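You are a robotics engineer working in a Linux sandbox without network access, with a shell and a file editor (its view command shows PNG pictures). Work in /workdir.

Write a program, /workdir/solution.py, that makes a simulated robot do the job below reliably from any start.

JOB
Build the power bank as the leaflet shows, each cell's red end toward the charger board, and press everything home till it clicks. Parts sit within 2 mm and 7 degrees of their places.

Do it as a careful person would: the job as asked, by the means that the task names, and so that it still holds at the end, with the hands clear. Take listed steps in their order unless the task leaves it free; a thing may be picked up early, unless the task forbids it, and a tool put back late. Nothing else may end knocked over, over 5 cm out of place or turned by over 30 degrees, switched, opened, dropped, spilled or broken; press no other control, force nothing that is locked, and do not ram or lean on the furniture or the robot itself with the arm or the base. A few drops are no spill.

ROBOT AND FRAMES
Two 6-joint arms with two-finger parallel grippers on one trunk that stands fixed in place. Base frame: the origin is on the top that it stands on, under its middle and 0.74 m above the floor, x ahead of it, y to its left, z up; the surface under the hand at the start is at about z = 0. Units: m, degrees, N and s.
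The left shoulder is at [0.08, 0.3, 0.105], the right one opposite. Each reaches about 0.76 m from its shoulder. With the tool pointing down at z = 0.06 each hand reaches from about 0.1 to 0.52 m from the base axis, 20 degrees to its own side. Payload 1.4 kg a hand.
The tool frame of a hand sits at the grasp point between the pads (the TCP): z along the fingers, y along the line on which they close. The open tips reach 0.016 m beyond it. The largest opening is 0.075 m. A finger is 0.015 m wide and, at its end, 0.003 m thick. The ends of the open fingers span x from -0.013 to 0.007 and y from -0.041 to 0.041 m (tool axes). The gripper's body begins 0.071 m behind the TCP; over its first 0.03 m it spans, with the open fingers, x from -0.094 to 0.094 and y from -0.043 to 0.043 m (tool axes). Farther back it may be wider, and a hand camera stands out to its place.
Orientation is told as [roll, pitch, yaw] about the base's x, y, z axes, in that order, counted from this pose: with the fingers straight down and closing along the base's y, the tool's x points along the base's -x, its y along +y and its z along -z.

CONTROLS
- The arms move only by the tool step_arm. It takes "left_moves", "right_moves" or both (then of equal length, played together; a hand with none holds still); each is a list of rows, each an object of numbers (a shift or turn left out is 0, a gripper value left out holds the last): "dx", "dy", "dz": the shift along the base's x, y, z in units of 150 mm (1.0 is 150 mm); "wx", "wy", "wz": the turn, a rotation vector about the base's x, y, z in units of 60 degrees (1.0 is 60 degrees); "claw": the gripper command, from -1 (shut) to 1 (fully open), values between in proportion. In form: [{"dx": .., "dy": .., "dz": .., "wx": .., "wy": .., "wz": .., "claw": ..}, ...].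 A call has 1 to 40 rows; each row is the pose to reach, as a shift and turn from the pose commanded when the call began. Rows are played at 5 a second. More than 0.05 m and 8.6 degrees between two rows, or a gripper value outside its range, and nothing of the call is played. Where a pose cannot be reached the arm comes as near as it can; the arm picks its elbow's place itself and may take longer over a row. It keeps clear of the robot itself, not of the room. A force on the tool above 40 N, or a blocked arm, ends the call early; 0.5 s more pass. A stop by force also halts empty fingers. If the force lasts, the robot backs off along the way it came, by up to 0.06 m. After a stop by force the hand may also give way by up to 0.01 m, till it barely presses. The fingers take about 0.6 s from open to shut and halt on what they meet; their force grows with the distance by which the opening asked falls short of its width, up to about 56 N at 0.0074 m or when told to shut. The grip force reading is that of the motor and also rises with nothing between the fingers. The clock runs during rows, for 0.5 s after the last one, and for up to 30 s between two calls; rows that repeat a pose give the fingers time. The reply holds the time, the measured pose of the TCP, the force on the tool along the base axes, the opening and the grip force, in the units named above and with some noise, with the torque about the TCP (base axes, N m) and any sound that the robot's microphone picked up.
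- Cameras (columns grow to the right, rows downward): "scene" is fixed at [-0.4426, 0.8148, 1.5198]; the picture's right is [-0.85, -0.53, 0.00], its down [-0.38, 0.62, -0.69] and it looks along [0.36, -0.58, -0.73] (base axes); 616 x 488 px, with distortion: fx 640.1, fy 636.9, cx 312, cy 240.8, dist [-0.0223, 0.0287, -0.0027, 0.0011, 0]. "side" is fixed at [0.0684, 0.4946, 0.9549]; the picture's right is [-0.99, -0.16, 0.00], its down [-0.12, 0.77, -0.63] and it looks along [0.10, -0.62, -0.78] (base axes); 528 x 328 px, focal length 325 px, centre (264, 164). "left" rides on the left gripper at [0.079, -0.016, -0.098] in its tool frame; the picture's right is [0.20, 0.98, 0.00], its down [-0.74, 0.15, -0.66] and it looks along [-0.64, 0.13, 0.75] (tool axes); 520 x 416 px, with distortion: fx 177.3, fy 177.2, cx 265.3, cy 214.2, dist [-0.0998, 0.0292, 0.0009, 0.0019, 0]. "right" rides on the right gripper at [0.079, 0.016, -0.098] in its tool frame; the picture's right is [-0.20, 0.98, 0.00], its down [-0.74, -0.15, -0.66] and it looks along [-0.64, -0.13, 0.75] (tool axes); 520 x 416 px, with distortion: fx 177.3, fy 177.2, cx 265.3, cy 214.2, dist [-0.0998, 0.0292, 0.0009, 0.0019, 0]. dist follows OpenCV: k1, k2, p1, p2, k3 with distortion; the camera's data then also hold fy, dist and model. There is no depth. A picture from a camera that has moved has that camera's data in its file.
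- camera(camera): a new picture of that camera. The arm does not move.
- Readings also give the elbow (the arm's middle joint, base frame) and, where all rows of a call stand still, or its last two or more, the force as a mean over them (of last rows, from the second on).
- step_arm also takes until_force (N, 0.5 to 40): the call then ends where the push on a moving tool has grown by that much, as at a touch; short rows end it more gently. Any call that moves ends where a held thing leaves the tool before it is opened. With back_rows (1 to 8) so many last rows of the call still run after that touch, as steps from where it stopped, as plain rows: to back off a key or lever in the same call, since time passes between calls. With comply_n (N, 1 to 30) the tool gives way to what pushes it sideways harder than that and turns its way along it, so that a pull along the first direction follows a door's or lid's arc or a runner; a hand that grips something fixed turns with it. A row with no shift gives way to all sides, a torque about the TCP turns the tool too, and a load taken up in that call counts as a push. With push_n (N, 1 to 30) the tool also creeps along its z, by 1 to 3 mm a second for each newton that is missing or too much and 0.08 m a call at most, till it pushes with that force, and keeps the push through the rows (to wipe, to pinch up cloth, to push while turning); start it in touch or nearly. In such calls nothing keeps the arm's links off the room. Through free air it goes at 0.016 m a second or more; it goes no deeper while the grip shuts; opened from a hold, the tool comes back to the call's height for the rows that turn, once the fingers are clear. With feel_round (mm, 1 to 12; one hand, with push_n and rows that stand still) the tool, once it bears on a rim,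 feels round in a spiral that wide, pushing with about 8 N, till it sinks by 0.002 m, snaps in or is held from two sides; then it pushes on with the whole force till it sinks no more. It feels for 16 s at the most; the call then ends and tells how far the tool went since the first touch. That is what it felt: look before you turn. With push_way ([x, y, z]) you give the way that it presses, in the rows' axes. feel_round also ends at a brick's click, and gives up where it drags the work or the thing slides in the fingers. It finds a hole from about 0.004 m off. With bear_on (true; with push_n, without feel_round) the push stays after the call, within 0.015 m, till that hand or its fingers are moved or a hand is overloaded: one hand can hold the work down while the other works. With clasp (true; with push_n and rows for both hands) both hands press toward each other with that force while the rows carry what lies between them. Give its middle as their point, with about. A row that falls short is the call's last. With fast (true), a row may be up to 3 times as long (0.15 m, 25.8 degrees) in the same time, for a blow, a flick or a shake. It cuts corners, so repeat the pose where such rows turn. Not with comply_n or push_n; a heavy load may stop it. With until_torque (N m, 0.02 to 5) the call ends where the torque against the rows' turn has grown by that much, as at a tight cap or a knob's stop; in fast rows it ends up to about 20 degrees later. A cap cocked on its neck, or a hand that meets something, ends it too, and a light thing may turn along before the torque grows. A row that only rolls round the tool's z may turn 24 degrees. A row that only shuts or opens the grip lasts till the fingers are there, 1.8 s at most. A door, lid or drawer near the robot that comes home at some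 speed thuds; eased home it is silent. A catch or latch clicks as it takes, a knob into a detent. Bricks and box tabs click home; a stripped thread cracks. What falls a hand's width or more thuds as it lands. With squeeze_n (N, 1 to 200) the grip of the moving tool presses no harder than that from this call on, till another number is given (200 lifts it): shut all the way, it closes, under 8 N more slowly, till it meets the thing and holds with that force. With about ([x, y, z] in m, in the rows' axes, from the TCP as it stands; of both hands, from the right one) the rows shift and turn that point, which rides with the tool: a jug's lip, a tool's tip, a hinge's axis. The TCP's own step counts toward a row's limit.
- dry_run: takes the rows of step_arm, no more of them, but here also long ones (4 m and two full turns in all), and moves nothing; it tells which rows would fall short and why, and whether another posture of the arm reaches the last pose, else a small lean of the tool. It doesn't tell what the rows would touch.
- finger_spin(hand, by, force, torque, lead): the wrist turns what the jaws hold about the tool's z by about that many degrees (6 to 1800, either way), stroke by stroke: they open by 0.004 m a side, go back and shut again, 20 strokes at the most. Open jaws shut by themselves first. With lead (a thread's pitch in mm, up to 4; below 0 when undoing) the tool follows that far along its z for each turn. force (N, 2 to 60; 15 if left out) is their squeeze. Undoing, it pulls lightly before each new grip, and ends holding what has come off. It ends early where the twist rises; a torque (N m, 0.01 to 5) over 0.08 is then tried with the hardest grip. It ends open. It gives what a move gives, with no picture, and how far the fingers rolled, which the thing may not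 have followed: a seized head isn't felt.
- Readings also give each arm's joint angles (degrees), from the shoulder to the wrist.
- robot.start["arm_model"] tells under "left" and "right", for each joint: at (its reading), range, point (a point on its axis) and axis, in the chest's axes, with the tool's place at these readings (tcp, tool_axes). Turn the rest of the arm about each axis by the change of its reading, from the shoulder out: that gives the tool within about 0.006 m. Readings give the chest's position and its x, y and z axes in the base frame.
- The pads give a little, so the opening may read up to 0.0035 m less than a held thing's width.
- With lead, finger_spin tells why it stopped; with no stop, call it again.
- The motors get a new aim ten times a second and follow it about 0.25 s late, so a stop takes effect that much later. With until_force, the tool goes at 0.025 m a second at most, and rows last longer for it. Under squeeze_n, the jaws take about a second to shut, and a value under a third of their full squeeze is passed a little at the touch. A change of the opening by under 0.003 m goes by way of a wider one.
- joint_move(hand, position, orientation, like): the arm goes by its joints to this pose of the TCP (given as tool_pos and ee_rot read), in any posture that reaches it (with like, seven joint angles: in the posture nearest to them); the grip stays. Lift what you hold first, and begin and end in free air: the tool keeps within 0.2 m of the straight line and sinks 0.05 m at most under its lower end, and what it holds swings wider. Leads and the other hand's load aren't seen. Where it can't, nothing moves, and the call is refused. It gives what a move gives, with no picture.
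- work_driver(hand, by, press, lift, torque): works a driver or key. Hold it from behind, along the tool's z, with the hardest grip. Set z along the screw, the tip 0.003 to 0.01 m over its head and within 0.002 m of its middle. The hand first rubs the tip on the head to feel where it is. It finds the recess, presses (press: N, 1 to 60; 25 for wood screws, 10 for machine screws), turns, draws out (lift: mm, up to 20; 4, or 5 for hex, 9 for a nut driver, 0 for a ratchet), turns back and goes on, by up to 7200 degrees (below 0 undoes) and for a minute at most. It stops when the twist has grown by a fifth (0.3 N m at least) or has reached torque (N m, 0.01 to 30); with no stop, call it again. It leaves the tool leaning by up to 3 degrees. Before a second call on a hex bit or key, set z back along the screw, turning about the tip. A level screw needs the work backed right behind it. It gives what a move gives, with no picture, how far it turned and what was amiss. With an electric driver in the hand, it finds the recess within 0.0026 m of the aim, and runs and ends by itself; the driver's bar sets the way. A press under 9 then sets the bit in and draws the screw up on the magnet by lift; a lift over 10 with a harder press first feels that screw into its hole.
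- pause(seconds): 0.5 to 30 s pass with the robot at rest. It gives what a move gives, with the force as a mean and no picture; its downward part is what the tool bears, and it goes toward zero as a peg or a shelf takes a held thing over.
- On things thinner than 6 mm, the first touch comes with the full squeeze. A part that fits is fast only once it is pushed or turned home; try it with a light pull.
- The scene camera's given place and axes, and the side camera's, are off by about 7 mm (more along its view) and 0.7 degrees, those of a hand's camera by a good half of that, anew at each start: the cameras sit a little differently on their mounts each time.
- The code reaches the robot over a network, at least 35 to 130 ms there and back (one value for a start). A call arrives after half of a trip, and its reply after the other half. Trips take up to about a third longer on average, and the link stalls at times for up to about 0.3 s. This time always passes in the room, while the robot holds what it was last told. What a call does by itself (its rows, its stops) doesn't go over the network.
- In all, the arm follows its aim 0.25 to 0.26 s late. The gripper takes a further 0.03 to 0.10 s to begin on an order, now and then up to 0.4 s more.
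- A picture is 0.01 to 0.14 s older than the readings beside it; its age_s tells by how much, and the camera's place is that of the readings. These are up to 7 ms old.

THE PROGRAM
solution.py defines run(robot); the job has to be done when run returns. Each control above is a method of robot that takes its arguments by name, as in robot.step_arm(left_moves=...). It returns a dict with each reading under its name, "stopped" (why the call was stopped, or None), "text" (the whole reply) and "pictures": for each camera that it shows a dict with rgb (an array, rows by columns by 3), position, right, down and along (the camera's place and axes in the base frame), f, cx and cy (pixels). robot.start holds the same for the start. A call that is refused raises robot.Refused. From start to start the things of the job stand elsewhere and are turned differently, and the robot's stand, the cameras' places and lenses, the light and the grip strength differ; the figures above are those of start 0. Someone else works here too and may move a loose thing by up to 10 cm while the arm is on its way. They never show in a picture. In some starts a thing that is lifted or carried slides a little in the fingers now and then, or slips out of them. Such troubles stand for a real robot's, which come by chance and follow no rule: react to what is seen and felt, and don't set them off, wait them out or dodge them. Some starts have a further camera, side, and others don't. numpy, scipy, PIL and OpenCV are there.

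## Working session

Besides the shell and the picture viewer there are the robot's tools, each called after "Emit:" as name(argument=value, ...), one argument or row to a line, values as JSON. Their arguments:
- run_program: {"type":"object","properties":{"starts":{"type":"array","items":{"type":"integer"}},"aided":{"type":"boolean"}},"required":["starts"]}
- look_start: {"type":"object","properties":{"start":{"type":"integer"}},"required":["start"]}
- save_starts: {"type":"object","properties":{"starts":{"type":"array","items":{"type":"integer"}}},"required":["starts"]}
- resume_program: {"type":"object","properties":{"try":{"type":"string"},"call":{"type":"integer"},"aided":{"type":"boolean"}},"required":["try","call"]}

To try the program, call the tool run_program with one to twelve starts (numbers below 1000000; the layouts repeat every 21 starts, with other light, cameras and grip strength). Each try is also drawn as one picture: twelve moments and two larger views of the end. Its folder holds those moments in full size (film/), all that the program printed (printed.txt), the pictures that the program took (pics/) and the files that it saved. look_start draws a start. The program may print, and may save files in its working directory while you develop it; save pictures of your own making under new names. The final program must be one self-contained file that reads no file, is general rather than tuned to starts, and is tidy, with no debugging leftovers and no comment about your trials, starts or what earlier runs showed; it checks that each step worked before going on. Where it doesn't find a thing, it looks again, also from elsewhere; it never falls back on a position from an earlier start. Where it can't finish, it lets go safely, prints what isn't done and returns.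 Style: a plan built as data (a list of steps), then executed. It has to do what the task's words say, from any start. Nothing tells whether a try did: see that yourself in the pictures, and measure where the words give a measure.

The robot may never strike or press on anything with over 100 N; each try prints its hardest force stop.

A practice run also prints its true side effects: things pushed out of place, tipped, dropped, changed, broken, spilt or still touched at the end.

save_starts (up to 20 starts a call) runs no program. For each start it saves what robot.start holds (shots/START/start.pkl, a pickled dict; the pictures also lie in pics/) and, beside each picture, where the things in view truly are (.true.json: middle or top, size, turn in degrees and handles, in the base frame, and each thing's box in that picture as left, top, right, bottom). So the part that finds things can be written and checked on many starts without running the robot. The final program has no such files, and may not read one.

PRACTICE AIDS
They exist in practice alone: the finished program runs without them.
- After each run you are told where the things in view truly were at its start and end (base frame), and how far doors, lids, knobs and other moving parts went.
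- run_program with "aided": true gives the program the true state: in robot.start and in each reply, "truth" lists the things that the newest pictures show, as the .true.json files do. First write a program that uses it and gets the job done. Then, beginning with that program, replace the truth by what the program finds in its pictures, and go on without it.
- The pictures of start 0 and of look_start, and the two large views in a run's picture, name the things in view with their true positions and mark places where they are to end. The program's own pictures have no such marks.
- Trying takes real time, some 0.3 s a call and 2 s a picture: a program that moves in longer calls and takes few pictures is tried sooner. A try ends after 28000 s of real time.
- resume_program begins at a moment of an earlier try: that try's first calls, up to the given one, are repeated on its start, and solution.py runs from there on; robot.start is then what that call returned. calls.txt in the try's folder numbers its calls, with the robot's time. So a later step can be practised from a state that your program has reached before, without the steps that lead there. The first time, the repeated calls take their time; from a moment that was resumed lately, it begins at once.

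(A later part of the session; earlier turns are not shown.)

```bash
cd /workdir; cat src/e_kit.py src/f_room.py src/g_grips.py
```

```text
# ---------------------------------------------------------------- the kit

@dataclass
class Hint:
    """A patch of colour that gives a part away: its sizes, where on the part it lies, and the
    headings that the part may have, counted from the patch's."""
    colour: str
    long: tuple
    short: tuple
    anchor: tuple
    headings: tuple


def around(*middles, reach=5):
    return tuple(m + d for m in middles for d in (-reach, 0, reach))


def strip_hints(colour):
    return [Hint(colour, (42, 85), (1, 50), (0, 0, 10), around(90, reach=6))]


HINTS = {
    'shell': [Hint('white', (110, 260), (45, 130), (0, 0, 15), around(0, reach=4) + (-9, 9))],
    'lid': [Hint('blue', (120, 225), (45, 105), (0, 0, 5), around(0, 180, reach=4))],
    'cell': [Hint('green', (38, 90), (10, 40), (4, 0, 0), around(0, 180, reach=8)),
             Hint('red', (8, 36), (4, 26), (-28.5, 0, 0), tuple(range(0, 360, 12)))],
    'strap': [Hint('orange', (45, 90), (7, 36), (0, 0, 5), around(90))],
    'board': [Hint('silver', (9, 30), (7, 24), (-4.5, y, 8), around(0, 90, 180, 270, reach=12)) for y in (-21, 21)],
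    'display': [Hint('cyan', (7, 28), (4, 22), (0, 0, 16), tuple(range(0, 180, 12)))],
    'cap': [Hint('blue', (6, 34), (4, 18), (0, 0, 8), (0,))],
    'red strip': strip_hints('red'), 'yellow strip': strip_hints('yellow'), 'black strip': strip_hints('shade'),
}

# The heights at which a part's frame may lie: on its holder or a tray, or on the table.
LEVELS = {
    'shell': (0,), 'lid': (16.4, 0), 'cell': (9, 14), 'strap': (10, 0), 'board': (13, 0), 'display': (0, 5),
    'cap': (0, 5), 'red strip': (5,), 'yellow strip': (5,), 'black strip': (5,),
}

# Points that show more of a colour than those opposite, and so tell a part's two ends apart.
TELLS = {
    'shell': ('red', PLUS_SIGNS),
    'lid': ('gap', np.array([(x, y, 5.4) for x in (-76, -72) for y in (-1, 3, 7)])),
}

LOOSE = spread(10, 10, 3, 0.3, 0.3, 10)
TILTED = spread(10, 10, 4, 3, 3, 10)


def merit(fit):
    return fit.support * fit.seen ** 0.3


def best_fit(view, kind, poses, span, doubt=None, others=(), reach=4):
    """The best fit that starts from one of the poses, or None if the picture bears none out."""
    shape, fits = SHAPES[kind], []
    doubt = (TILTED if kind == 'cell' else LOOSE) if doubt is None else doubt
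    for pose in view.search(shape, poses, span, others):
        fit = view.fit(shape, pose, doubt, others, reach=reach)
        if fit.support > 0.6 and fit.seen > 0.35 and view.likeness(shape, fit.pose, others) > 0.5:
            fits.append(fit)
    return max(fits, key=merit, default=None)


def on_its_level(kind, fit):
    """The fit laid flat on one of the part's usual levels, if it is close to that."""
    level = min(LEVELS[kind], key=lambda height: abs(height + 0.7 - fit.pose[2, 3])) + 0.7
    if abs(level - fit.pose[2, 3]) > 2.5 or abs(fit.pose[2, 0]) > 0.07:
        return fit
    return blended(fit, Fit(levelled(fit.pose, level), spread(99, 99, 0.5, 0.2, 0.2, 99)))


def right_way_round(view, kind, fit):
    """Turns the fit end for end if need be; tells whether the picture settles that."""
    if kind not in TELLS:
        return True
    colour, points = TELLS[kind]
    ends = [carry(fit.pose, points * (s, s, 1)) for s in (1, -1)]
    tints = [view.tint_at(p[seen], colour).mean() if (seen := view.in_sight(p)).sum() >= 3 else np.nan for p in ends]
    if tints[1] > tints[0]:
        fit.pose = fit.pose @ frame(turn=(0, 0, 180))
    return abs(tints[1] - tints[0]) > 12


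def sightings(view, kind, wanted, doubt=None, reach=4):
    """Fits of all the parts of a kind that the view shows at places that are wanted."""
    found = []
    for hint in HINTS[kind]:
        levels = LEVELS[kind]
        for middle, long, short, angle in view.patches(hint.colour, levels[0] + hint.anchor[2]):
            known = any(SHAPES[kind].distance(carry(inverse(f.pose), middle)) < 5 for f in found)
            if known or not (hint.long[0] < long < hint.long[1] and hint.short[0] < short < hint.short[1] and wanted(middle)):
                continue
            spots = [view.on_level(view.pixels(middle), level + hint.anchor[2]) for level in levels]
            poses = [frame(spot, (0, 0, angle + turn)) @ frame(-np.array(hint.anchor))
                     for spot in spots for turn in hint.headings]
            fit = best_fit(view, kind, poses, 5 + 0.1 * long, doubt, reach=reach)
            if fit and right_way_round(view, kind, fit):
                found.append(fit)
    return found


# ---------------------------------------------------------------- the room

# Balls that cover the hand but for its fingers: middle, radius, and the radius kept from the arm itself.
HAND_BALLS = np.array([(77, 16, -100, 23, 23), (-45, 0, -110, 48, 0), (-17, 36, -80, 26, 45), (-17, -36, -80, 26, 45),
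                       (-15, 45, -55, 20, 28), (-15, -45, -55, 20, 28), (-45, 42, -65, 20, 0), (-45, -42, -65, 20, 0)], float)
LEAFLET_LEAN = np.radians(22)
CRUISE = 42


def load_of(opening, kind=None, hold=None):
    """The corners of the fingers, and of the part that they hold, in the hand's frame."""
    fingers = [finger_points(side, opening)[:2].reshape(-1, 3) for side in (-1, 1)]
    return np.vstack(fingers + ([carry(inverse(hold), SHAPES[kind].corners)] if kind else []))


def distance_to_segment(points, a, b):
    share = np.clip((points - a) @ (b - a) / ((b - a) @ (b - a)), 0, 1)
    return length(points - a - share[:, None] * (b - a))


class Room:
    """What the arm keeps clear of. Until the wall and the leaflets are seen, it assumes them close by."""

    def __init__(self, chain):
        self.chain = chain
        self.wall = frame((300, -630, 0), (0, 0, -90))
        self.stand = frame((470, -300, 0))
        self.leaflets = np.arange(-500, 700, 10.0)

    def measure(self, views):
        """Finds the lines where the table meets the wall and the leaflets; their x points off the table."""
        self.wall = self.border(views, -90, range(270, 520, 4), np.arange(20, 420, 8.0)) @ frame((10, 0, 0))
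        self.stand = self.border(views, 0, range(380, 560, 4), np.arange(-280, 100, 8.0))
        along = np.arange(-500, 700, 10.0)
        behind = carry(self.stand, [(x, y, 0) for y in along for x in (12, 20, 28)])
        self.leaflets = along[~(share_shown(views, 'table', behind).reshape(-1, 3).mean(1) > 0.6)]

    def border(self, views, way, distances, along):
        best, distances = [], np.array(distances)
        for turn in np.arange(-8, 8.1, 1):
            line_frame = frame(self.chain.foot, (0, 0, way + turn))
            points = carry(line_frame, [(x, y, 0) for x in distances for y in along])
            table = share_shown(views, 'table', points).reshape(len(distances), -1)
            steps = np.nan_to_num(table[:-4] + table[1:-3] - table[3:-1] - table[4:]).mean(1) / 2
            best.append((steps.max(), line_frame @ frame((distances[steps.argmax() + 2], 0, 0))))
        contrast, pose = max(best, key=lambda b: b[0])
        if contrast < 0.15:
            raise Trouble("the table's border was not seen")
        return pose

    def gaps(self, points):
        """How far each point is from the wall, the leaflets and the mast."""
        x, y, z = carry(inverse(self.stand), points).T
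        before = z * np.sin(LEAFLET_LEAN) - x * np.cos(LEAFLET_LEAN)
        beside = np.abs(y[:, None] - np.r_[self.leaflets, 1e4]).min(1) - 10
        return np.min([-carry(inverse(self.wall), points)[:, 0], np.maximum(before, beside), length(points[:, :2]) - 62], 0)

    def gap(self, joints, load):
        """The least room that the arm has, and its load: the corners of the fingers and of what they hold."""
        hand, points, _ = self.chain.links(joints)
        balls, sizes, load = carry(hand, HAND_BALLS[:, :3]), HAND_BALLS[:, 3], carry(hand, load)
        column = self.chain.foot, self.chain.foot + (0, 0, 70)
        return np.concatenate([
            self.gaps(points[2:]) - (45, 48, 55, 45), self.gaps(balls) - sizes, self.gaps(load), balls[:, 2] - sizes,
            distance_to_segment(balls, *column) - HAND_BALLS[:, 4] - 30, distance_to_segment(load, *column) - 38,
            distance_to_segment(balls, points[1], points[2]) - HAND_BALLS[:, 4] - 27]).min()

    def strain(self, pose, load):
        """How awkward a pose of the hand is; inf if the arm cannot take it."""
        joints = self.chain.solve(pose)
        if joints is None:
            return np.inf
        slack, gap = self.chain.slack(joints), self.gap(joints, load)
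        if slack < 2.5 or gap < 8:
            return np.inf
        return abs(joints[5]) / 60 + np.exp((10 - slack) / 5) + np.exp((25 - gap) / 10)

    def leg(self, a, b):
        """Joint angles from a to b, along which the fingertips' height changes evenly."""
        ends = self.chain.pose(a), self.chain.pose(b)
        count = int(max(np.abs(b - a).max() / 7, length(ends[1][:3, 3] - ends[0][:3, 3]) / 35)) + 2
        path = []
        for share in np.sin(np.linspace(0, np.pi / 2, count + 1)[1:]) * 0.4 + np.linspace(0, 0.6, count + 1)[1:]:
            joints = a + share * (b - a)
            pose = self.chain.pose(joints)
            lack = ends[0][2, 3] + share * (ends[1][2, 3] - ends[0][2, 3]) - pose[2, 3]
            level = self.chain.solve(raised(pose, lack), joints)
            path.append(level if level is not None and (lack > 0 or self.chain.slack(level) > 2) else joints)
        return path

    def routes(self, start, goal, load):
        """The clear ways between two sets of joint angles: direct, or by poses nearer to the middle."""
        def hub(joints):
            swing = np.clip(joints[0], -30, 30)
            pose = frame(self.chain.foot + 240 * direction(swing) + (0, 0, 70), (0, 0, swing - joints[5])) @ DOWN
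            return self.chain.solve(pose, np.r_[swing, 10, 100, 60, 90, joints[5]])

        least = min(self.gap(start, load) - 3, self.gap(goal, load) - 3, 15)
        for stops in ([], [hub(start)], [hub(goal)], [hub(start), hub(goal)]):
            stops = [start, *stops, goal]
            path = [joints for a, b in zip(stops, stops[1:]) for joints in self.leg(a, b)]
            if all(self.gap(joints, load) > least for joints in path):
                yield path


def share_shown(views, colour, points):
    """For each point, the share of the views that show the colour there, the nearer ones counting more."""
    shown = np.array([view.shows(colour, points) for view in views])
    weights = np.array([length(points - view.camera[:3, 3]) ** -4 for view in views]) * np.isfinite(shown)
    return np.nansum(shown * weights, 0) / np.where(weights.any(0), weights.sum(0), np.nan)


# ---------------------------------------------------------------- grips

@dataclass
class Grip:
    """A way to hold a part: between which point's sides, turned how, how wide, and how far the tips
    reach beyond that point. One that does not fit serves only to move the part."""
    point: tuple
    yaw: float
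    width: float
    depth: float
    fits: bool = True
    cost: float = 0.0

    def hold(self, pitch=0, roll=0, skew=0):
        """The hand's pose in the part's frame."""
        return (frame(self.point, (0, 0, self.yaw + skew)) @ DOWN @ frame(turn=(0, pitch, 0)) @ frame(turn=(roll, 0, 0)) @
                frame((0, 0, self.depth)))


def both_ways(point, yaw, *rest, **options):
    return [Grip(point, yaw + turn, *rest, **options) for turn in (0, 180)]


STRIP_GRIPS = both_ways((0, 0, 15), 90, 3, 0.5)
GRIPS = {
    'board': both_ways((-3, 0, 6.5), 0, 54.6, 0.8),
    'cap': [Grip((0, 0, 11), 0, 8, 3)],
    'display': [Grip((0, y, 12), 90, 14, 3, cost=abs(y) / 4) for y in (-3, 0, 3)] + [Grip((0, 0, 11), 0, 18, 3, False)],
    'red strip': STRIP_GRIPS, 'yellow strip': STRIP_GRIPS, 'black strip': STRIP_GRIPS,
    'cell': both_ways((0, 0, 0), 0, 18, 3) + both_ways((0, 0, 0), 90, 65, 3, False) +
            [grip for x in (-16, 16) for grip in both_ways((x, 0, 0), 0, 18, 3, cost=2)],
    'strap': [Grip((0, 0, 5), 90, 14, 2), Grip((0, 0, 5), 0, 68, 2, cost=1)],
    'lid': both_ways((0, 0, 4), 0, 68, 2),
}

# The turns about its upright axis that leave a part as it is.
TWINS = {'cap': range(0, 360, 15), 'display': (0, 180), 'strap': (0, 180),
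         'red strip': (0, 180), 'yellow strip': (0, 180), 'black strip': (0, 180)}

# How far the hand may pitch, roll and skew from a grip. The pads square the part up as they close.
LEANS = {
    'lid': ((0,), (0,), (0,)), 'board': ((0, 12), (0,), (0,)), 'strap': ((0, 12, 24), (0, 10), (0,)),
    'cell': ((0, 12, 24, 35), (0, 12, 24), (0,)), 'cap': ((0, 12, 24, 35), (0, 10, 20), (0,)),
    'display': ((0, 12, 24, 33), (0, 10, 20), (0, 22)),
}


def either_way(angles):
    return sorted({side * angle for angle in angles for side in (-1, 1)})


def twins(kind, pose):
    return [pose @ frame(turn=(0, 0, turn)) for turn in TWINS.get(kind, (0,))]


def finger_room(hand, openings, others, floor=-100):
    """The least distance of the fingers, and of the rest of the hand, from the other shapes and the floor."""
    skin = [SKIN[s] + (0, s * opening / 2, 0) for s in (-1, 1) for opening in openings]
    points = carry(hand, np.vstack(skin + [HAND_BALLS[:, :3]]))
    sizes = np.r_[np.zeros(len(points) - len(HAND_BALLS)), HAND_BALLS[:, 3]]
    gaps = [(shape.distance(carry(inverse(pose), points)) - sizes).min() for shape, pose in others
            if (length(points - carry(pose, shape.middle)) - sizes).min() < shape.radius + 3]
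    return min(gaps + [points[:, 2].min() - floor])


def underside(kind, pose):
    return carry(pose, SHAPES[kind].corners)[:, 2].min()


def drawn_back(hand, load, height):
    """The hand drawn back along its fingers until none of its load is under that height."""
    lack = max(0, height - carry(hand, load)[:, 2].min())
    return hand @ frame((0, 0, lack / hand[2, 2]))


@dataclass
class Pick:
    """A grip on a part: the hand's pose in the part's frame, its opening, and its hold once the part is lifted."""
    grip: Grip
    reach: np.ndarray
    opening: float
    hold: np.ndarray
    cost: float


def picks(room, kind, pose, others):
    """The picks that the arm can make, roughly the easiest first."""
    leans = itertools.product(*map(either_way, LEANS.get(kind, ((0, 12, 24), (0,), (0,)))))
    ways = [(grip.cost + sum((np.abs(lean) / (12, 8, 7)) ** 1.5), grip, lean) for lean in leans for grip in GRIPS[kind]]
    floor = min(underside(kind, pose), 5) - 0.5
    for cost, grip, lean in sorted(ways, key=lambda way: way[0]):
        width = grip.width + abs(lean[2]) / 5
        load = load_of(min(width + 8, 75))
        for twin in twins(kind, np.eye(4)):
            reach = twin @ grip.hold(*lean)
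            strain = room.strain(pose @ reach, load)
            if strain < np.inf and room.strain(drawn_back(pose @ reach, load, CRUISE + 8), load) < np.inf:
                for spare in (6, 4, 2.2):
                    opening = min(width + 2 * spare, 75)
                    if finger_room(pose @ reach, (opening, grip.width), others, floor) > 0.6:
                        yield Pick(grip, reach, opening, grip.hold(lean[0]), cost + strain + (6 - spare) / 2)
                        break


def drop_height(hand, width, others):
    """How far above this pose the fingers must stay so that they have room to let go."""
    for height in np.arange(0, 22, 0.5):
        if finger_room(raised(hand, height), (width + 2,), others) > 0.4:
            return height
    return np.inf


def landing(room, kind, hold, width, seat, others):
    """The best of the poses in which the part, held so, can be seated: its cost, and that pose."""
    load = load_of(width, kind, hold)
    options = [(room.strain(twin @ hold, load), twin) for twin in twins(kind, seat)]
    options = [(strain + drop_height(twin @ hold, width, others) / 2, twin) for strain, twin in
               sorted(options, key=lambda option: option[0])[:6]
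               if strain < np.inf and room.strain(drawn_back(twin @ hold, load, CRUISE), load) < np.inf]
    return min(options, key=lambda option: option[0], default=(np.inf, seat))
```

```bash
cd /workdir; cat src/h_bench.py src/i_work.py src/j_plan.py; cat w/hook.py; cat solution.py
```

```text
# ---------------------------------------------------------------- the bench

# Places to look from: bearing and distance from the arm's foot, the hand's yaw and its pitch.
FIRST_LOOKS = [(45, 200, 0, 0), (20, 200, 0, 0), (-5, 200, 0, 0), (-30, 200, 0, 0)]
FURTHER_LOOKS = [(-55, 200, 0, 0), (-80, 190, 20, 0), (-55, 350, 0, -12), (-35, 400, 0, -15), (-5, 370, 0, -12),
                 (25, 390, 0, -15), (50, 330, 0, -10), (65, 200, 0, 0), (30, 170, 0, 22), (-35, 170, 0, 22)]

# The hand's yaw, pitch and roll, and its distance, for the looks at the shell that calibrate the arm.
TOUR = [(0, 0, 0, 60), (45, -20, 0, 70), (95, 0, 0, 60), (55, 15, 0, 80), (10, 0, 20, 70), (0, 22, 0, 70),
        (-10, 0, -20, 70), (-55, 15, 0, 80), (-95, 0, 0, 60), (-45, -20, 0, 70), (0, -25, 0, 80)]

ROUGH = spread(20, 20, 10, 4, 4, 8)
ARM_SLACK = spread(0.6, 0.6, 0.6, 0.3, 0.3, 0.3)
RESTING = spread(4, 4, 1, 0.6, 0.6, 4)
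TABLE = np.stack(np.meshgrid(np.arange(-60, 540, 5.0), np.arange(-740, 100, 5.0), [0], indexing='ij'), -1)[:, :, 0]


def camera_pose(picture):
    return from_axes(1000 * np.array(picture['position']), picture['right'], picture['down'], picture['along'])


@dataclass(eq=False)
class Part:
    kind: str
    pose: np.ndarray
    worth: float = 0.0

    @property
    def body(self):
        return SHAPES[self.kind], self.pose

    @property
    def middle(self):
        return carry(self.pose, SHAPES[self.kind].middle)


class Bench:
    """Moves the hand about, and keeps what its camera has shown of the things on the table."""

    def __init__(self, robot):
        self.robot, self.arm = robot, Arm(robot)
        self.room = Room(self.arm.chain)
        picture = robot.start['pictures']['right']
        self.lens, self.gains = Lens(picture), np.ones(3, np.float32)
        self.mount = self.given = inverse(self.arm.reading @ TIP) @ camera_pose(picture)
        self.shell = None
        self.loose = []
        self.seated = []
        self.held = None
        self.bare = np.zeros(TABLE.shape[:2], bool)

    def assembly(self):
        """The shell and what is seated in it; the seated parts' poses are kept in the shell's frame."""
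        return [(SHAPES['shell'], self.shell)] + [(SHAPES[p.kind], self.shell @ p.pose) for p in self.seated]

    def others(self, but=None):
        return self.assembly() + [part.body for part in self.loose if part is not but]

    def load(self, opening=None):
        """The corners of the fingers and of the held part, whose pose is kept in the hand's frame."""
        opening = max(self.arm.opening, opening or 0)
        return load_of(opening, self.held.kind, inverse(self.held.pose)) if self.held else load_of(opening)

    def in_hand(self, view):
        return [(SHAPES[self.held.kind], view.hand @ self.held.pose)] if self.held else []

    def way(self, pose, opening=None, start=None):
        """Joint angles that lead to the pose over the top of everything on the table."""
        chain, load = self.arm.chain, self.load(opening)
        start = self.arm.goal if start is None else start
        up = chain.solve(drawn_back(chain.pose(start), load, CRUISE), start)
        over, goal = chain.solve(drawn_back(pose, load, CRUISE)), chain.solve(pose)
        if over is None or goal is None:
            raise Unreachable('a pose is out of reach')
        up = start if up is None else up
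        rise, sink = (self.room.leg(a, b) if np.abs(a - b).max() > 0.3 else [] for a, b in ((start, up), (over, goal)))
        for route in self.room.routes(up, over, load):
            if self.arm.allows(rise + route + sink, opening):
                return rise + route + sink
        raise Unreachable('there is no clear way')

    def travel(self, pose, opening=None):
        if not self.arm.play(self.way(pose, opening), opening):
            raise Trouble('the arm was stopped on its way')

    def look(self):
        picture = self.robot.camera(camera='right')['pictures']['right']
        joints = self.arm.told.solve(camera_pose(picture) @ inverse(self.given), self.arm.joints)
        view = View(picture['rgb'] * self.gains, self.lens, joints, self.arm.chain.pose(joints), self.mount, self.arm.opening)
        return view

    def looks_from(self, poses, openings=(None,)):
        """The views from those of the poses that the arm can take."""
        for pose, opening in zip(poses, itertools.cycle(openings)):
            if self.room.strain(pose, self.load(opening)) < np.inf:
                with contextlib.suppress(Unreachable):
                    self.travel(pose, opening)
                    yield self.look()

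    def outlooks(self, places):
        return [frame(self.arm.chain.foot + distance * direction(bearing) + (0, 0, 110), (0, 0, bearing + yaw)) @
                frame(turn=(0, pitch, 0)) @ DOWN for bearing, distance, yaw, pitch in places]

    def tour(self):
        bearing = heading(self.shell[:3, 3] - self.arm.chain.foot)
        poses = [frame(self.shell[:3, 3] + (0, 0, 24), (0, 0, bearing + yaw)) @ frame(turn=(roll, pitch, 0)) @ DOWN @
                 frame((-30, 0, -distance)) for yaw, pitch, roll, distance in TOUR]
        return [drawn_back(pose, load_of(75), CRUISE + 25) for pose in poses]

    def get_bearings(self):
        """Finds the camera's true place on the hand, the arm's errors, the room and the parts."""
        views = list(self.looks_from(self.outlooks(FIRST_LOOKS), (75, 15)))
        grey = np.mean([view.rgb[375:410, 260:330].mean((0, 1)) for view in views], 0)
        self.gains = self.gains * (grey.mean() / grey)
        for view in views:
            view.rgb *= grey.mean() / grey
        self.fit_mount(views)
        further = self.looks_from(self.outlooks(FURTHER_LOOKS))
        while not self.calibrate(views):
            views.append(next(further, None))
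            if views[-1] is None:
                raise Trouble('the shell is nowhere to be seen')
        for _ in range(4):
            tour = list(self.looks_from(self.tour(), (75, 15)))
            self.fit_mount(views + tour)
            agreeing = self.calibrate(tour + views)
            views = tour + views[:12]
            self.room.measure(views)
            if agreeing >= 10:
                break
            views = list(self.looks_from(self.outlooks(FIRST_LOOKS), (75, 15)))
            self.calibrate(views)
        else:
            raise Trouble('the views of the shell do not agree')
        further = list(self.looks_from(self.outlooks(FURTHER_LOOKS), (15,)))
        self.room.measure(views + further)
        for view in views[-4:] + further:
            self.notice(view)

    def fit_mount(self, views):
        self.mount = find_mount(views, self.given)
        for view in views:
            view.mount = self.mount

    def calibrate(self, views):
        """Fits the arm's errors and the shell's pose to the views; tells how many of them agree."""
        sights = [(view, fit) for view in views
                  for fit in sightings(view, 'shell', lambda spot: spot[0] < 450 and spot[1] < 0, ROUGH, 6)
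                  if fit.support > 0.75 and fit.seen > 0.5]
        if not sights:
            return 0
        self.shell, misfits = self.arm.chain.calibrate(sights)
        for view in views:
            view.hand = self.arm.chain.pose(view.joints)
        return (misfits < 4).sum() if np.mean(misfits < 4) > 0.7 else 1

    def on_table(self, spot):
        """Whether a loose part of the kit can lie at this spot."""
        ahead, aside = carry(inverse(self.room.stand), spot)[:2]
        free = np.abs(self.room.leaflets - aside).min(initial=99) > 10
        inside = (np.abs(carry(inverse(self.shell), spot)[:2]) < (89, 34)).all()
        return -750 < carry(inverse(self.room.wall), spot)[0] < 0 and ahead < 35 * free and spot[0] > 0 and not inside

    def notice(self, view, within=600):
        """Takes note of the bare table and of the loose parts that the view shows near the hand."""
        self.bare |= view.shows('table', TABLE.reshape(-1, 3)).reshape(self.bare.shape) == 1
        for kind in HINTS:
            if kind != 'shell':
                for fit in sightings(view, kind, lambda spot: self.on_table(spot) and length((spot - view.hand[:3, 3])[:2]) < within):
                    self.note(view, Part(kind, fit.pose), fit)

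    def note(self, view, part, fit):
        part.worth = merit(fit) ** 4 * 200 / length(part.middle - view.camera[:3, 3])
        same = [old for old in self.loose if old.kind == part.kind and length((old.middle - part.middle)[:2]) < 16]
        if not same:
            self.loose.append(part)
        elif part.worth > 0.7 * same[0].worth:
            same[0].pose, same[0].worth = part.pose, part.worth

    def find(self, kind):
        """A loose part of that kind, the likeliest first; looks round if none is known."""
        views = self.looks_from(self.outlooks(FIRST_LOOKS + FURTHER_LOOKS), (15,))
        while not (known := [part for part in self.loose if part.kind == kind]):
            view = next(views, None)
            if view is None:
                raise Trouble(f'no {kind} is to be seen')
            self.notice(view)
        return max(known, key=lambda part: part.worth)

    def vantages(self, part, hand, eyes):
        """Poses near this one of the hand from which the camera sees the part otherwise than from these eyes."""
        load, options = self.load(), []
        for turn, x, y in itertools.product((0, -40, 40, -80, 80), (-75, -40, 0, 30), (-80, -50, -16, 20, 50)):
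            pose = frame((*part.middle[:2], 0), (0, 0, heading(hand[:3, 0]) + 180 + turn)) @ DOWN @ frame((x, y, -CRUISE - 8))
            ray = unit(part.middle - carry(pose, self.mount[:3, 3]))
            angle = min(angle_between(part.middle - eye, ray) for eye in eyes)
            edgewise = 'strip' in part.kind and abs(ray @ part.pose[:3, 0]) < 0.3
            if angle > 15 and (x < 0 or abs(y) > 40):
                options.append((max(0, 30 - angle) / 4 + abs(turn) / 30 + length((x, y)) / 80 + 3 * edgewise, pose))
        options = sorted(options, key=lambda option: option[0])[:60]
        return [pose for cost, pose in sorted(options, key=lambda option: option[0] + self.room.strain(option[1], load))]

    def locate(self, part, hand, opening):
        """Looks at a loose part from two sides; returns its fit, or forgets the part if it is not there."""
        eyes, fits = [carry(hand, self.mount[:3, 3])], []
        for _ in range(3):
            view = next(self.looks_from(self.vantages(part, hand, eyes), (opening,)), None)
            if view is None:
                raise Trouble(f'the {part.kind} cannot be looked at')
            eyes.append(view.camera[:3, 3])
            if fit := self.sight_loose(view, part, 6 if fits else 12):
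                fits.append(view.loosened(fit, ARM_SLACK))
                part.pose, part.worth = fit.pose, 9
            if len(fits) == 2:
                fit = on_its_level(part.kind, blended(*fits))
                part.pose = fit.pose
                self.notice(view, 150)
                return fit
            if not fits and len(eyes) > 2:
                break
        self.loose.remove(part)
        self.notice(view)
        return None

    def sight_loose(self, view, part, span):
        """A fit of a loose part near where it is thought to be, or None."""
        poses = [part.pose @ frame(turn=(0, 0, turn)) for turn in (-span / 2, 0, span / 2)]
        return best_fit(view, part.kind, poses, span)

    def sight_shell(self, view):
        """Updates the shell's pose from the view; tells whether it shows the shell."""
        others = self.assembly()[1:] + self.in_hand(view)
        level = levelled(self.shell, self.shell[2, 3])
        fit = view.fit(SHAPES['shell'], level, RESTING, others, self.shell)
        for turns, span in (((-3, 0, 3), 8), (range(-12, 13, 3), 25)):
            if fit.support < 0.88:
                found = best_fit(view, 'shell', [level @ frame(turn=(0, 0, turn)) for turn in turns], span, RESTING, others)
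                fit = max(filter(None, (fit, found)), key=merit)
        if fit.support > 0.8:
            self.shell = fit.pose
        return fit.support > 0.8

    def sight_held(self, view, doubt):
        """Updates the held part's pose in the hand from the view; tells whether it shows the part."""
        pose = view.hand @ self.held.pose
        axes = np.kron(np.eye(2), view.hand[:3, :3])
        axes[:3, 3:] = np.radians(np.cross(axes[3:, 3:].T, pose[:3, 3] - view.hand[:3, 3])).T
        fit = view.fit(SHAPES[self.held.kind], pose, axes @ doubt @ axes.T)
        if fit.support > 0.45:
            self.held.pose = inverse(view.hand) @ fit.pose
        return fit.support > 0.45


# ---------------------------------------------------------------- the work

GRIPPED = spread(0.5, 0.3, 0.6, 0.7, 1, 0.7)
STEADY = spread(0.2, 0.2, 0.25, 0.4, 0.5, 0.4)
SETTLED = spread(1.5, 1.5, 2, 4, 4, 4)
SQUEEZE = 15


@dataclass
class Step:
    """A part to put in: its place in the shell's frame, the height over that place at which it is
    still clear of everything, and the points of it to press on."""
    name: str
    kind: str
    place: tuple
    clear: float
    presses: list


class Builder(Bench):
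    def seat(self, step):
        return self.shell @ frame(step.place)

    def choose(self, part, step):
        """The easiest pick of the part, and its turn on the seat; no turn if it cannot go there directly."""
        best, fallback, landings = None, None, {}
        for count, pick in enumerate(picks(self.room, part.kind, part.pose, self.others(part))):
            if fallback is None or pick.cost < fallback.cost:
                fallback = pick
            if pick.grip.fits:
                key = pick.hold.tobytes()
                if key not in landings:
                    landings[key] = landing(self.room, part.kind, pick.hold, pick.grip.width, self.seat(step), self.assembly())
                cost, pose = landings[key]
                if cost + pick.cost < (best[0] if best else np.inf):
                    best = cost + pick.cost, pick, inverse(self.seat(step)) @ pose
            if count > 30:
                break
        if fallback is None:
            raise Trouble(f'the {part.kind} cannot be reached')
        return best[1:] if best else (fallback, None)

    def approach(self, step):
        """Finds a part for the step and looks at it closely; returns that part, its fit, the pick and its turn."""
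        for _ in range(8):
            part = self.find(step.kind)
            pick, turn = self.choose(part, step)
            if fit := self.locate(part, part.pose @ pick.reach, pick.opening):
                hand = part.pose @ pick.reach
                free = finger_room(hand, (pick.opening, pick.grip.width), self.others(part)) > 0.3
                if free and self.room.strain(hand, load_of(pick.opening)) < np.inf:
                    return part, fit, pick, turn
        raise Trouble(f'no {step.kind} was found to pick up')

    def close_in(self, part, far, pick):
        """Brings the open fingers to just over the part, whose pose two views and its support then give."""
        def near():
            top = carry(part.pose, SHAPES[part.kind].corners)[:, 2].max()
            return drawn_back(part.pose @ pick.reach, load_of(pick.opening), top + 7)

        self.travel(near() @ frame((0, 0, -12)), pick.opening)
        self.arm.glide(near())
        for _ in range(3):
            self.arm.settle(near(), 1)
            view = self.look()
            close = view.fit(SHAPES[part.kind], far.pose, far.doubt + ARM_SLACK * (1, 1, 0.1, 0, 0, 1), reach=3)
            if close.support < 0.3:
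                raise Trouble(f'the {part.kind} has moved')
            if close.support > 0.68:
                part.pose = close.pose
            if length((inverse(view.hand) @ near())[:2, 3]) < 1.5:
                break

    def pick_up(self, part, pick):
        arm, hand = self.arm, part.pose @ pick.reach
        arm.glide(hand, pace=6)
        if pick.grip.width < 6:
            arm.grip(pick.grip.width + 1.3, SQUEEZE)
        arm.grip(0, SQUEEZE)
        if not -4.5 < arm.opening - pick.grip.width < 2 + 10 * abs(pick.reach[2, 1]):
            arm.grip(pick.opening)
            arm.glide(hand @ frame((0, 0, -20)))
            raise Trouble(f'the grip on the {part.kind} failed')
        slip = (inverse(hand) @ arm.pose)[:3, 3] * (1, 0, 1)
        self.loose.remove(part)
        self.held = Part(part.kind, inverse(pick.hold @ frame(slip)))
        arm.glide(raised(hand, 10))

    def align(self, step, turn):
        """Brings the held part to just over its seat; returns the hand's pose at the seat."""
        def target():
            return self.seat(step) @ turn @ inverse(self.held.pose)

        self.travel(raised(target(), 40 - underside(step.kind, self.seat(step))))
        view = self.look()
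        if not self.sight_held(view, GRIPPED):
            raise Trouble(f'the {step.kind} is not where it was gripped')
        if not self.sight_shell(view):
            raise Trouble('the shell has moved')
        self.arm.glide(raised(target(), step.clear))
        for _ in range(4):
            self.arm.settle(raised(target(), step.clear), 0.5)
            view = self.look()
            if not (self.sight_held(view, STEADY) and self.sight_shell(view)):
                raise Trouble('the part or the shell has moved')
            if length(offset(view.hand, target())[:2]) < 0.7:
                break
        return target()

    def let_go(self, hand, width, spare):
        self.arm.grip(width + 2 * spare)
        self.held = None
        self.arm.glide(drawn_back(hand, self.load(), 36))

    def insert(self, step, pick, turn):
        hand = self.align(step, turn)
        hand = raised(hand, drop_height(hand, pick.grip.width, self.assembly()))
        self.arm.glide(hand, pace=4)
        self.let_go(hand, pick.grip.width, 1.2)

    def inspect(self, step):
        """How the step's part lies, as a step from its seat in the shell's axes; None if it is not there."""
        view = self.look()
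        self.sight_shell(view)
        fit = view.fit(SHAPES[step.kind], self.seat(step), SETTLED, self.assembly())
        return offset(inverse(self.shell) @ fit.pose, frame(step.place)) if fit.support > 0.6 else None

    def press(self, step, point, forces):
        """Presses on a point of the part with the shut fingertips until it clicks."""
        now, load = self.arm.pose, load_of(0)
        hands = [self.seat(step) @ Grip(point, yaw, 0, -2).hold(pitch) for yaw in range(0, 360, 90) for pitch in (0, -12, 12, -24, 24)]
        costs = [self.room.strain(hand, load) + length(offset(hand, now)[3:]) / 60 + angle_between(hand[:3, 2], -UP) / 6 +
                 9 * (finger_room(hand, (0,), self.assembly()) < 0.3) for hand in hands]
        hand = hands[np.argmin(costs)]
        near = drawn_back(hand, load, hand[2, 3] + 8)
        self.travel(near, 0) if length(offset(near, now)[3:]) > 30 else self.arm.glide(near, 0)
        self.arm.settle(near, 1)
        snaps = self.arm.snaps
        for force in forces:
            self.arm.glide(hand, pace=4, push=force)
            if self.arm.snaps > snaps:
                break
        self.arm.glide(drawn_back(hand, load, 36))
        return self.arm.snaps > snaps

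    def do(self, step):
        part, far, pick, turn = self.approach(step)
        self.close_in(part, far, pick)
        self.pick_up(part, pick)
        self.insert(step, pick, turn)
        self.inspect(step)
        for point in step.presses:
            if self.press(step, point, (3, 6, 9, 13, 18, 24)):
                break
        self.inspect(step)
        self.seated.append(Part(step.kind, frame(step.place)))


# ---------------------------------------------------------------- the plan

def make_plan():
    plan = [Step('charger board', 'board', (-73.7, 0, 8.4), 20, [(0, 3, 1.6)]),
            Step('button cap', 'cap', (-68.3, -11.3, 12.7), 9, [(0, 0, 15)]),
            Step('display', 'display', (-73.6, 3, 10), 19, [(0, 0, 15.2)])]
    plan += [Step(kind, kind, (x, 0, 3.9), 24, [(0, 0, 17)])
             for kind, x in (('red strip', -56), ('yellow strip', 14), ('black strip', 84))]
    plan += [Step(f'{lane} cell of the {row} row', 'cell', (x, y, 12.9), 24, [(0, 0, 9)])
             for row, x in (('first', -21), ('second', 49)) for lane, y in (('middle', 0), ('right', -22.05), ('left', 22.05))]
    plan += [Step(f'{row} strap', 'strap', (x, 0, 17.7), 10, [(0, 0, 6)]) for row, x in (('first', -21), ('second', 49))]
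    return plan + [Step('lid', 'lid', (0, 0, 21), 8, [(0, 0, 5.4)])]


def run(robot):
    builder = Builder(robot)
    builder.get_bearings()
    for step in make_plan():
        builder.do(step)
"""Development harness: logging, checkpoints, overlays."""
import sys; sys.path.insert(0,'/workdir/w')
import pickle, time, os, traceback
import bank
from bank import *
np.set_printoptions(precision=2,suppress=True,linewidth=200)
class Proxy:
    def __init__(s,robot,n=0): s.r=robot; s.n=n; s.start=robot.start; s.Refused=robot.Refused; s.t=0; s.truth=None
    def step_arm(s,**k):
        s.n+=1; r=s.r.step_arm(**k); s.t=r['t']; s.last=r
        s.odd(r)
        return r
    def odd(s,r):
        extra=[l for l in r['text'].split('\n') if not l.startswith(('left_','right_','chest','t:','truth','right joints allow','left joints allow','stops so far')) and l.strip()]
        if r.get('stopped') or extra: log('   !!',r.get('stopped'),extra[:4])
    def camera(s,**k):
        s.n+=1; r=s.r.camera(**k); s.lastcam=r; s.truth=r.get('truth')
        if 'heard' in r['text']: log('  !! in camera call',[l for l in r['text'].split('\n') if 'heard' in l])
        return r
    def dry_run(s,**k): s.n+=1; return s.r.dry_run(**k)
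    def pause(s,**k): s.n+=1; return s.r.pause(**k)
RAW=[False]; P=[None]; DEPTH=[0]; F=[None]; VIEWS=[]
def log(*a):
    if F[0] is None: F[0]=open('log.txt','w')
    print('[%d %.0fs]'%(P[0].n,P[0].t),*a,file=F[0],flush=True)
def short(x):
    if isinstance(x,np.ndarray) and x.shape==(4,4): return 'P(%.1f,%.1f,%.1f h%.1f t%.1f)'%(*x[:3,3],heading(x[:3,0]),min(angle_between(x[:3,2],UP),angle_between(x[:3,2],-UP)))
    if isinstance(x,Part): return '%s@%s'%(x.kind,short(x.pose))
    if isinstance(x,Step): return x.name
    if isinstance(x,View): return 'v%d'%getattr(x,'n',-1)
    if isinstance(x,Pick): return 'Pick(%s y%d w%.0f o%.0f c%.1f)'%(short(x.reach),x.grip.yaw,x.grip.width,x.opening,x.cost)
    if isinstance(x,Fit): return 'Fit(%s s%.2f v%.2f)'%(short(x.pose),x.support,x.seen)
    if isinstance(x,(list,tuple)): return '('+' '.join(short(i) for i in x[:6])+')' if len(x)<=6 else '[%d]'%len(x)
    if isinstance(x,np.ndarray): return str(x.round(2)) if x.size<=24 else 'arr'
    if isinstance(x,(float,np.floating)): return '%.2f'%x
    return str(x)[:40]
def trace(cls,name,after=None):
    if not hasattr(cls,name): return
    f=getattr(cls,name)
    def g(self,*a,**k):
        before=' '.join(short(x) for x in a)+' '+' '.join('%s=%s'%(n,short(x)) for n,x in k.items()); DEPTH[0]+=1
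        try: r=f(self,*a,**k)
        except Trouble as e:
            DEPTH[0]-=1; log(' '*DEPTH[0]+name,before,'TROUBLE',e); raise
        DEPTH[0]-=1; log(' '*DEPTH[0]+name,before,'->',short(r),after(self,a,k,r) if after else ''); return r
    setattr(cls,name,g)
_look=Bench.look
def look(self):
    v=_look(self); v.n=P[0].n; v.fits=[]; v.truth=P[0].truth; VIEWS.append(v); return v
Bench.look=look
_fit=View.fit
def fit(self,shape,*a,**k):
    f=_fit(self,shape,*a,**k)
    if hasattr(self,'fits'): self.fits.append(([n for n,s in SHAPES.items() if s is shape][0],f))
    return f
View.fit=fit
def flush():
    for v in VIEWS:
        w=View(np.clip(v.rgb,0,255).round().astype(np.uint8),v.lens,v.joints,v.hand,v.mount,v.opening); w.n,w.fits,w.truth=v.n,v.fits,v.truth
        pickle.dump(w,open('v%d.pkl'%v.n,'wb'))
    VIEWS.clear()
def save(b,tag):
    r=b.robot; b.robot=b.arm.robot=None; pickle.dump((b,r.n),open('state_%s.pkl'%tag,'wb')); b.robot=b.arm.robot=r; flush(); log('=== SAVED',tag,'call',r.n)
def recal(b,run):
    import glob
    V=[pickle.load(open(f,'rb')) for f in sorted(glob.glob('/workdir/runs/%s/v*.pkl'%run))]
    for v in V: v.rgb=v.rgb.astype(np.float32)
    b.calibrate(V); b.loose=[p for p in b.loose if p.worth>.2]
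def start(robot,state=None):
    if state:
        b,n=pickle.load(open('/workdir/runs/'+state,'rb')); P[0]=b.robot=b.arm.robot=Proxy(robot,n); return b
    P[0]=Proxy(robot); return Builder(P[0])
lastfit=lambda s,a,k,r: short(a[0].fits[-1][1]) if a[0].fits else ''
err=lambda s,a,k,r: 'err %s F %s'%(short(offset(s.pose,a[0])),short(s.force))
for n in ('approach','choose','pick_up','align','insert','press','confirm','find','stage','put_down','let_go','spot_for','recover','fetch','sight_loose'): trace(Builder,n)
trace(Builder,'close_in',lambda s,a,k,r:'END '+short(VIEWS[-1].fits[-1][1])); trace(Bench,'locate'); trace(Builder,'inspect',lambda s,a,k,r:short(VIEWS[-1])+' s%.2f '%VIEWS[-1].fits[-1][1].support+versus(s,a[0].kind,VIEWS[-1].fits[-1][1].pose))
trace(Bench,'calibrate',lambda s,a,k,r:short(s.shell)+short(s.arm.chain.errors))
trace(Chain,'calibrate'); trace(Room,'measure',lambda s,a,k,r:short(s.wall)+short(s.stand)+str([(int(a),int(b)) for a,b in zip(s.leaflets,s.leaflets[1:]) if b-a>11]))
trace(Bench,'fit_mount',lambda s,a,k,r:short(offset(s.mount,s.given)))
trace(Bench,'get_bearings',lambda s,a,k,r:'\n'+'\n'.join('     %s %.2f'%(short(p),p.worth) for p in s.loose))
trace(Bench,'sight_shell',lastfit); trace(Bench,'sight_held',lambda s,a,k,r:lastfit(s,a,k,r)+' held '+short(s.held.pose)+' '+versus(s,s.held.kind,a[0].hand@s.held.pose))
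trace(Arm,'settle',lambda s,a,k,r:err(s,a,k,r)+' trim '+short(s.trim)); trace(Arm,'glide',err); trace(Arm,'grip',lambda s,a,k,r:'%.1f at %s'%(s.opening,short(s.pose)))
NAME={'shell':'shell','lid':'bank lid','cell':'green cell','strap':'strap','board':'charger','display':'display','cap':'button cap','red strip':'red contact','yellow strip':'yellow contact','black strip':'black contact'}
def true_in_shell(kind,near,truth=None):
    truth=truth or P[0].truth or []; sh=[t for t in truth if 'bank shell' in t['name']]
    if not sh: return 'no shell'
    sh=sh[0]; S=frame(1000*np.array(sh['centre'])-(0,0,12),(0,0,sh['yaw']))
    c=[(carry(inverse(S),1000*np.array(t['centre'])),t) for t in truth if NAME[kind] in t['name']]
    if not c: return 'none'
    p,t=min(c,key=lambda x:length(x[0]-near)); return 'TRUE (%.1f,%.1f,%.1f) y%.0f t%.0f foot%.0f'%(*p,wrapped(t['yaw']-sh['yaw']),t['tilt'],1000*t['foot_top_z'][0])
def versus(b,kind,pose):
    L=inverse(b.shell)@pose; m=carry(L,SHAPES[kind].middle)
    return 'EST (%.1f,%.1f,%.1f) y%.0f t%.0f '%(*m,heading(L[:3,0]),angle_between(L[:3,2],UP))+true_in_shell(kind,m)
def guarded(f):
    def run(robot):
        t=time.time()
        try: f(robot)
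        except Exception: log(traceback.format_exc()); print(traceback.format_exc()[-600:])
        flush(); print('calls',P[0].n,'sim %.0f real %.0f cpu %.0f'%(P[0].t,time.time()-t,time.process_time()))
    return run
import sys; sys.path.insert(0,'/workdir/w')
from hook import *
@guarded
def run(robot):
    b=start(robot,'028_start15/state_4a.pkl'); a=b.arm; plan=make_plan(); step=plan[3]
    def tell():
        b.look(); log('     ',short(inverse(b.shell)@a.pose),a.force,true_in_shell('red strip',(-56,0,12)),true_in_shell('cap',(-68,-11,20)),[t['centre'] for t in P[0].truth if 'shell' in t['name']])
    tell()
    hand=min([b.seat(step)@frame((0,16,0))@g.hold() for g in STRIP_GRIPS],key=lambda h:length(offset(h,a.pose)[3:]))
    a.glide(raised(hand,18),8); a.settle(raised(hand,18)); tell()
    for h in (6,0):
        a.glide(raised(hand,h),pace=4); tell()
    a.grip(4.3,15); tell(); a.grip(0,15); tell()
    for h in (5,10,16):
        a.glide(raised(hand,h),pace=4); tell()
```

```bash
cd /workdir; cat w/lg.sh w/ed.py w/show.py w/mk.sh; ls runs; sh w/lg.sh 028_start15 184 260 | cut -c1-220
```

```text
#!/bin/sh
# lg.sh RUN [from-call] [to-call] : condensed log
awk -v a=${2:-0} -v b=${3:-99999} '{n=substr($1,2)+0; if ($1 !~ /^\[/ || (n>=a && n<=b)) print}' /workdir/runs/$(printf %03d $1)_*/log.txt | grep -v -E '^ |^$|Traceback|calibrate|settle.*-> 0\.[0-9]|let_go|find |choose|insert |pick_up|align |sight_shell.*True|glide[^=]*-> True err.*F \[ ?-?[0-3]\.[0-9]* +-?[0-3]\.[0-9]* +-?[0-2]\.[0-9]* ?\]' | sed -E 's/ +/ /g; s/(err \[ ?[^ ]+ [^ ]+ [^ ]+)[^]]*/\1/; s/ trim.*//; s/ arr -> True Fit\(P\([^)]*\)//; s/close_in .*END/close_in/; s/locate .*->/locate/; s/(sight_loose v[0-9]+) .*->/\1/; s/(approach [a-z ]*) -> .*Pick/\1 Pick/; s/^\[([0-9]+) [0-9]+s\]/\1/' | cut -c1-${W:-190}
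def sub(f,a,b):
    f='/workdir/src/'+f; s=open(f).read(); assert s.count(a)==1,(f,a,s.count(a)); open(f,'w').write(s.replace(a,b))
def between(f,a,b,new):
    f='/workdir/src/'+f; s=open(f).read(); i=s.index(a); j=s.index(b,i) if b else len(s); open(f,'w').write(s[:i]+new+s[j:])
from dev import *
import glob
def load(run,n):
    d=glob.glob('/workdir/runs/%03d_*'%int(run))[0]; v=pickle.load(open(f'{d}/v{n}.pkl','rb')); v.rgb=v.rgb.astype(np.float32); return v
def crop(v,box,size,items=(),gam=.7):
    im=(255*(np.clip(v.rgb,0,255)/255)**gam).astype(np.uint8); x0,y0,x1,y1=box; sc=size/(x1-x0)
    o=cv2.resize(im[y0:y1,x0:x1],None,fx=sc,fy=sc,interpolation=cv2.INTER_CUBIC)
    for shape,pose in items:
        e=v.edges(shape,pose)[0]
        if len(e):
            for p in v.traced(e,pose)[0]: cv2.circle(o,(int(((p[0]-x0+.5)*sc-.5)*16),int(((p[1]-y0+.5)*sc-.5)*16)),12,(255,0,255),-1,cv2.LINE_AA,4)
    return o
if __name__=='__main__':
    # show.py run n1,n2 [x0,y0,x1,y1] [raw]
    run=sys.argv[1]; ns=sys.argv[2].split(','); box=tuple(map(int,sys.argv[3].split(','))) if len(sys.argv)>3 else (110,40,410,260); ims=[];lab=[]
    both=len(sys.argv)>4 and sys.argv[4]=='both'; raw=len(sys.argv)>4 and sys.argv[4]=='raw'
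    for n in ns:
        v=load(run,n); last={}
        for k,f in v.fits:
            if k not in last or f.support>=last[k].support-.1: last[k]=f
        size=750 if len(ns)*(1+both)<=4 else 500
        if both or raw: ims.append(crop(v,box,size)); lab.append(n)
        if not raw: ims.append(crop(v,box,size,[(SHAPES[k],f.pose) for k,f in last.items() if f.support>.3])); lab.append(n)
    sheet(ims,min(len(ims),2 if size==750 else 3),'/workdir/w/a.png',labels=lab)
cat /workdir/src/*.py > /workdir/w/bank.py
003_start1
004_start4
005_start4
006_start12
006_start13
006_start5
007_start1
007_start11
007_start7
007_start9
008_start2
009_start2
010_start2
011_start10
011_start13
012_start10
013_start14
014_start14
015_start14
016_start14
017_start14
018_start14
019_start14
020_start14
021_start14
022_start14
022_start15
022_start17
023_start14
024_start14
025_start14
026_start15
027_start15
028_start15
029_start15
030_start15
031_start15w/lg.sh: line 3: printf: 028_start15: invalid octal number
awk: fatal: cannot open file `/workdir/runs/002_*/log.txt' for reading: No such file or directory
```

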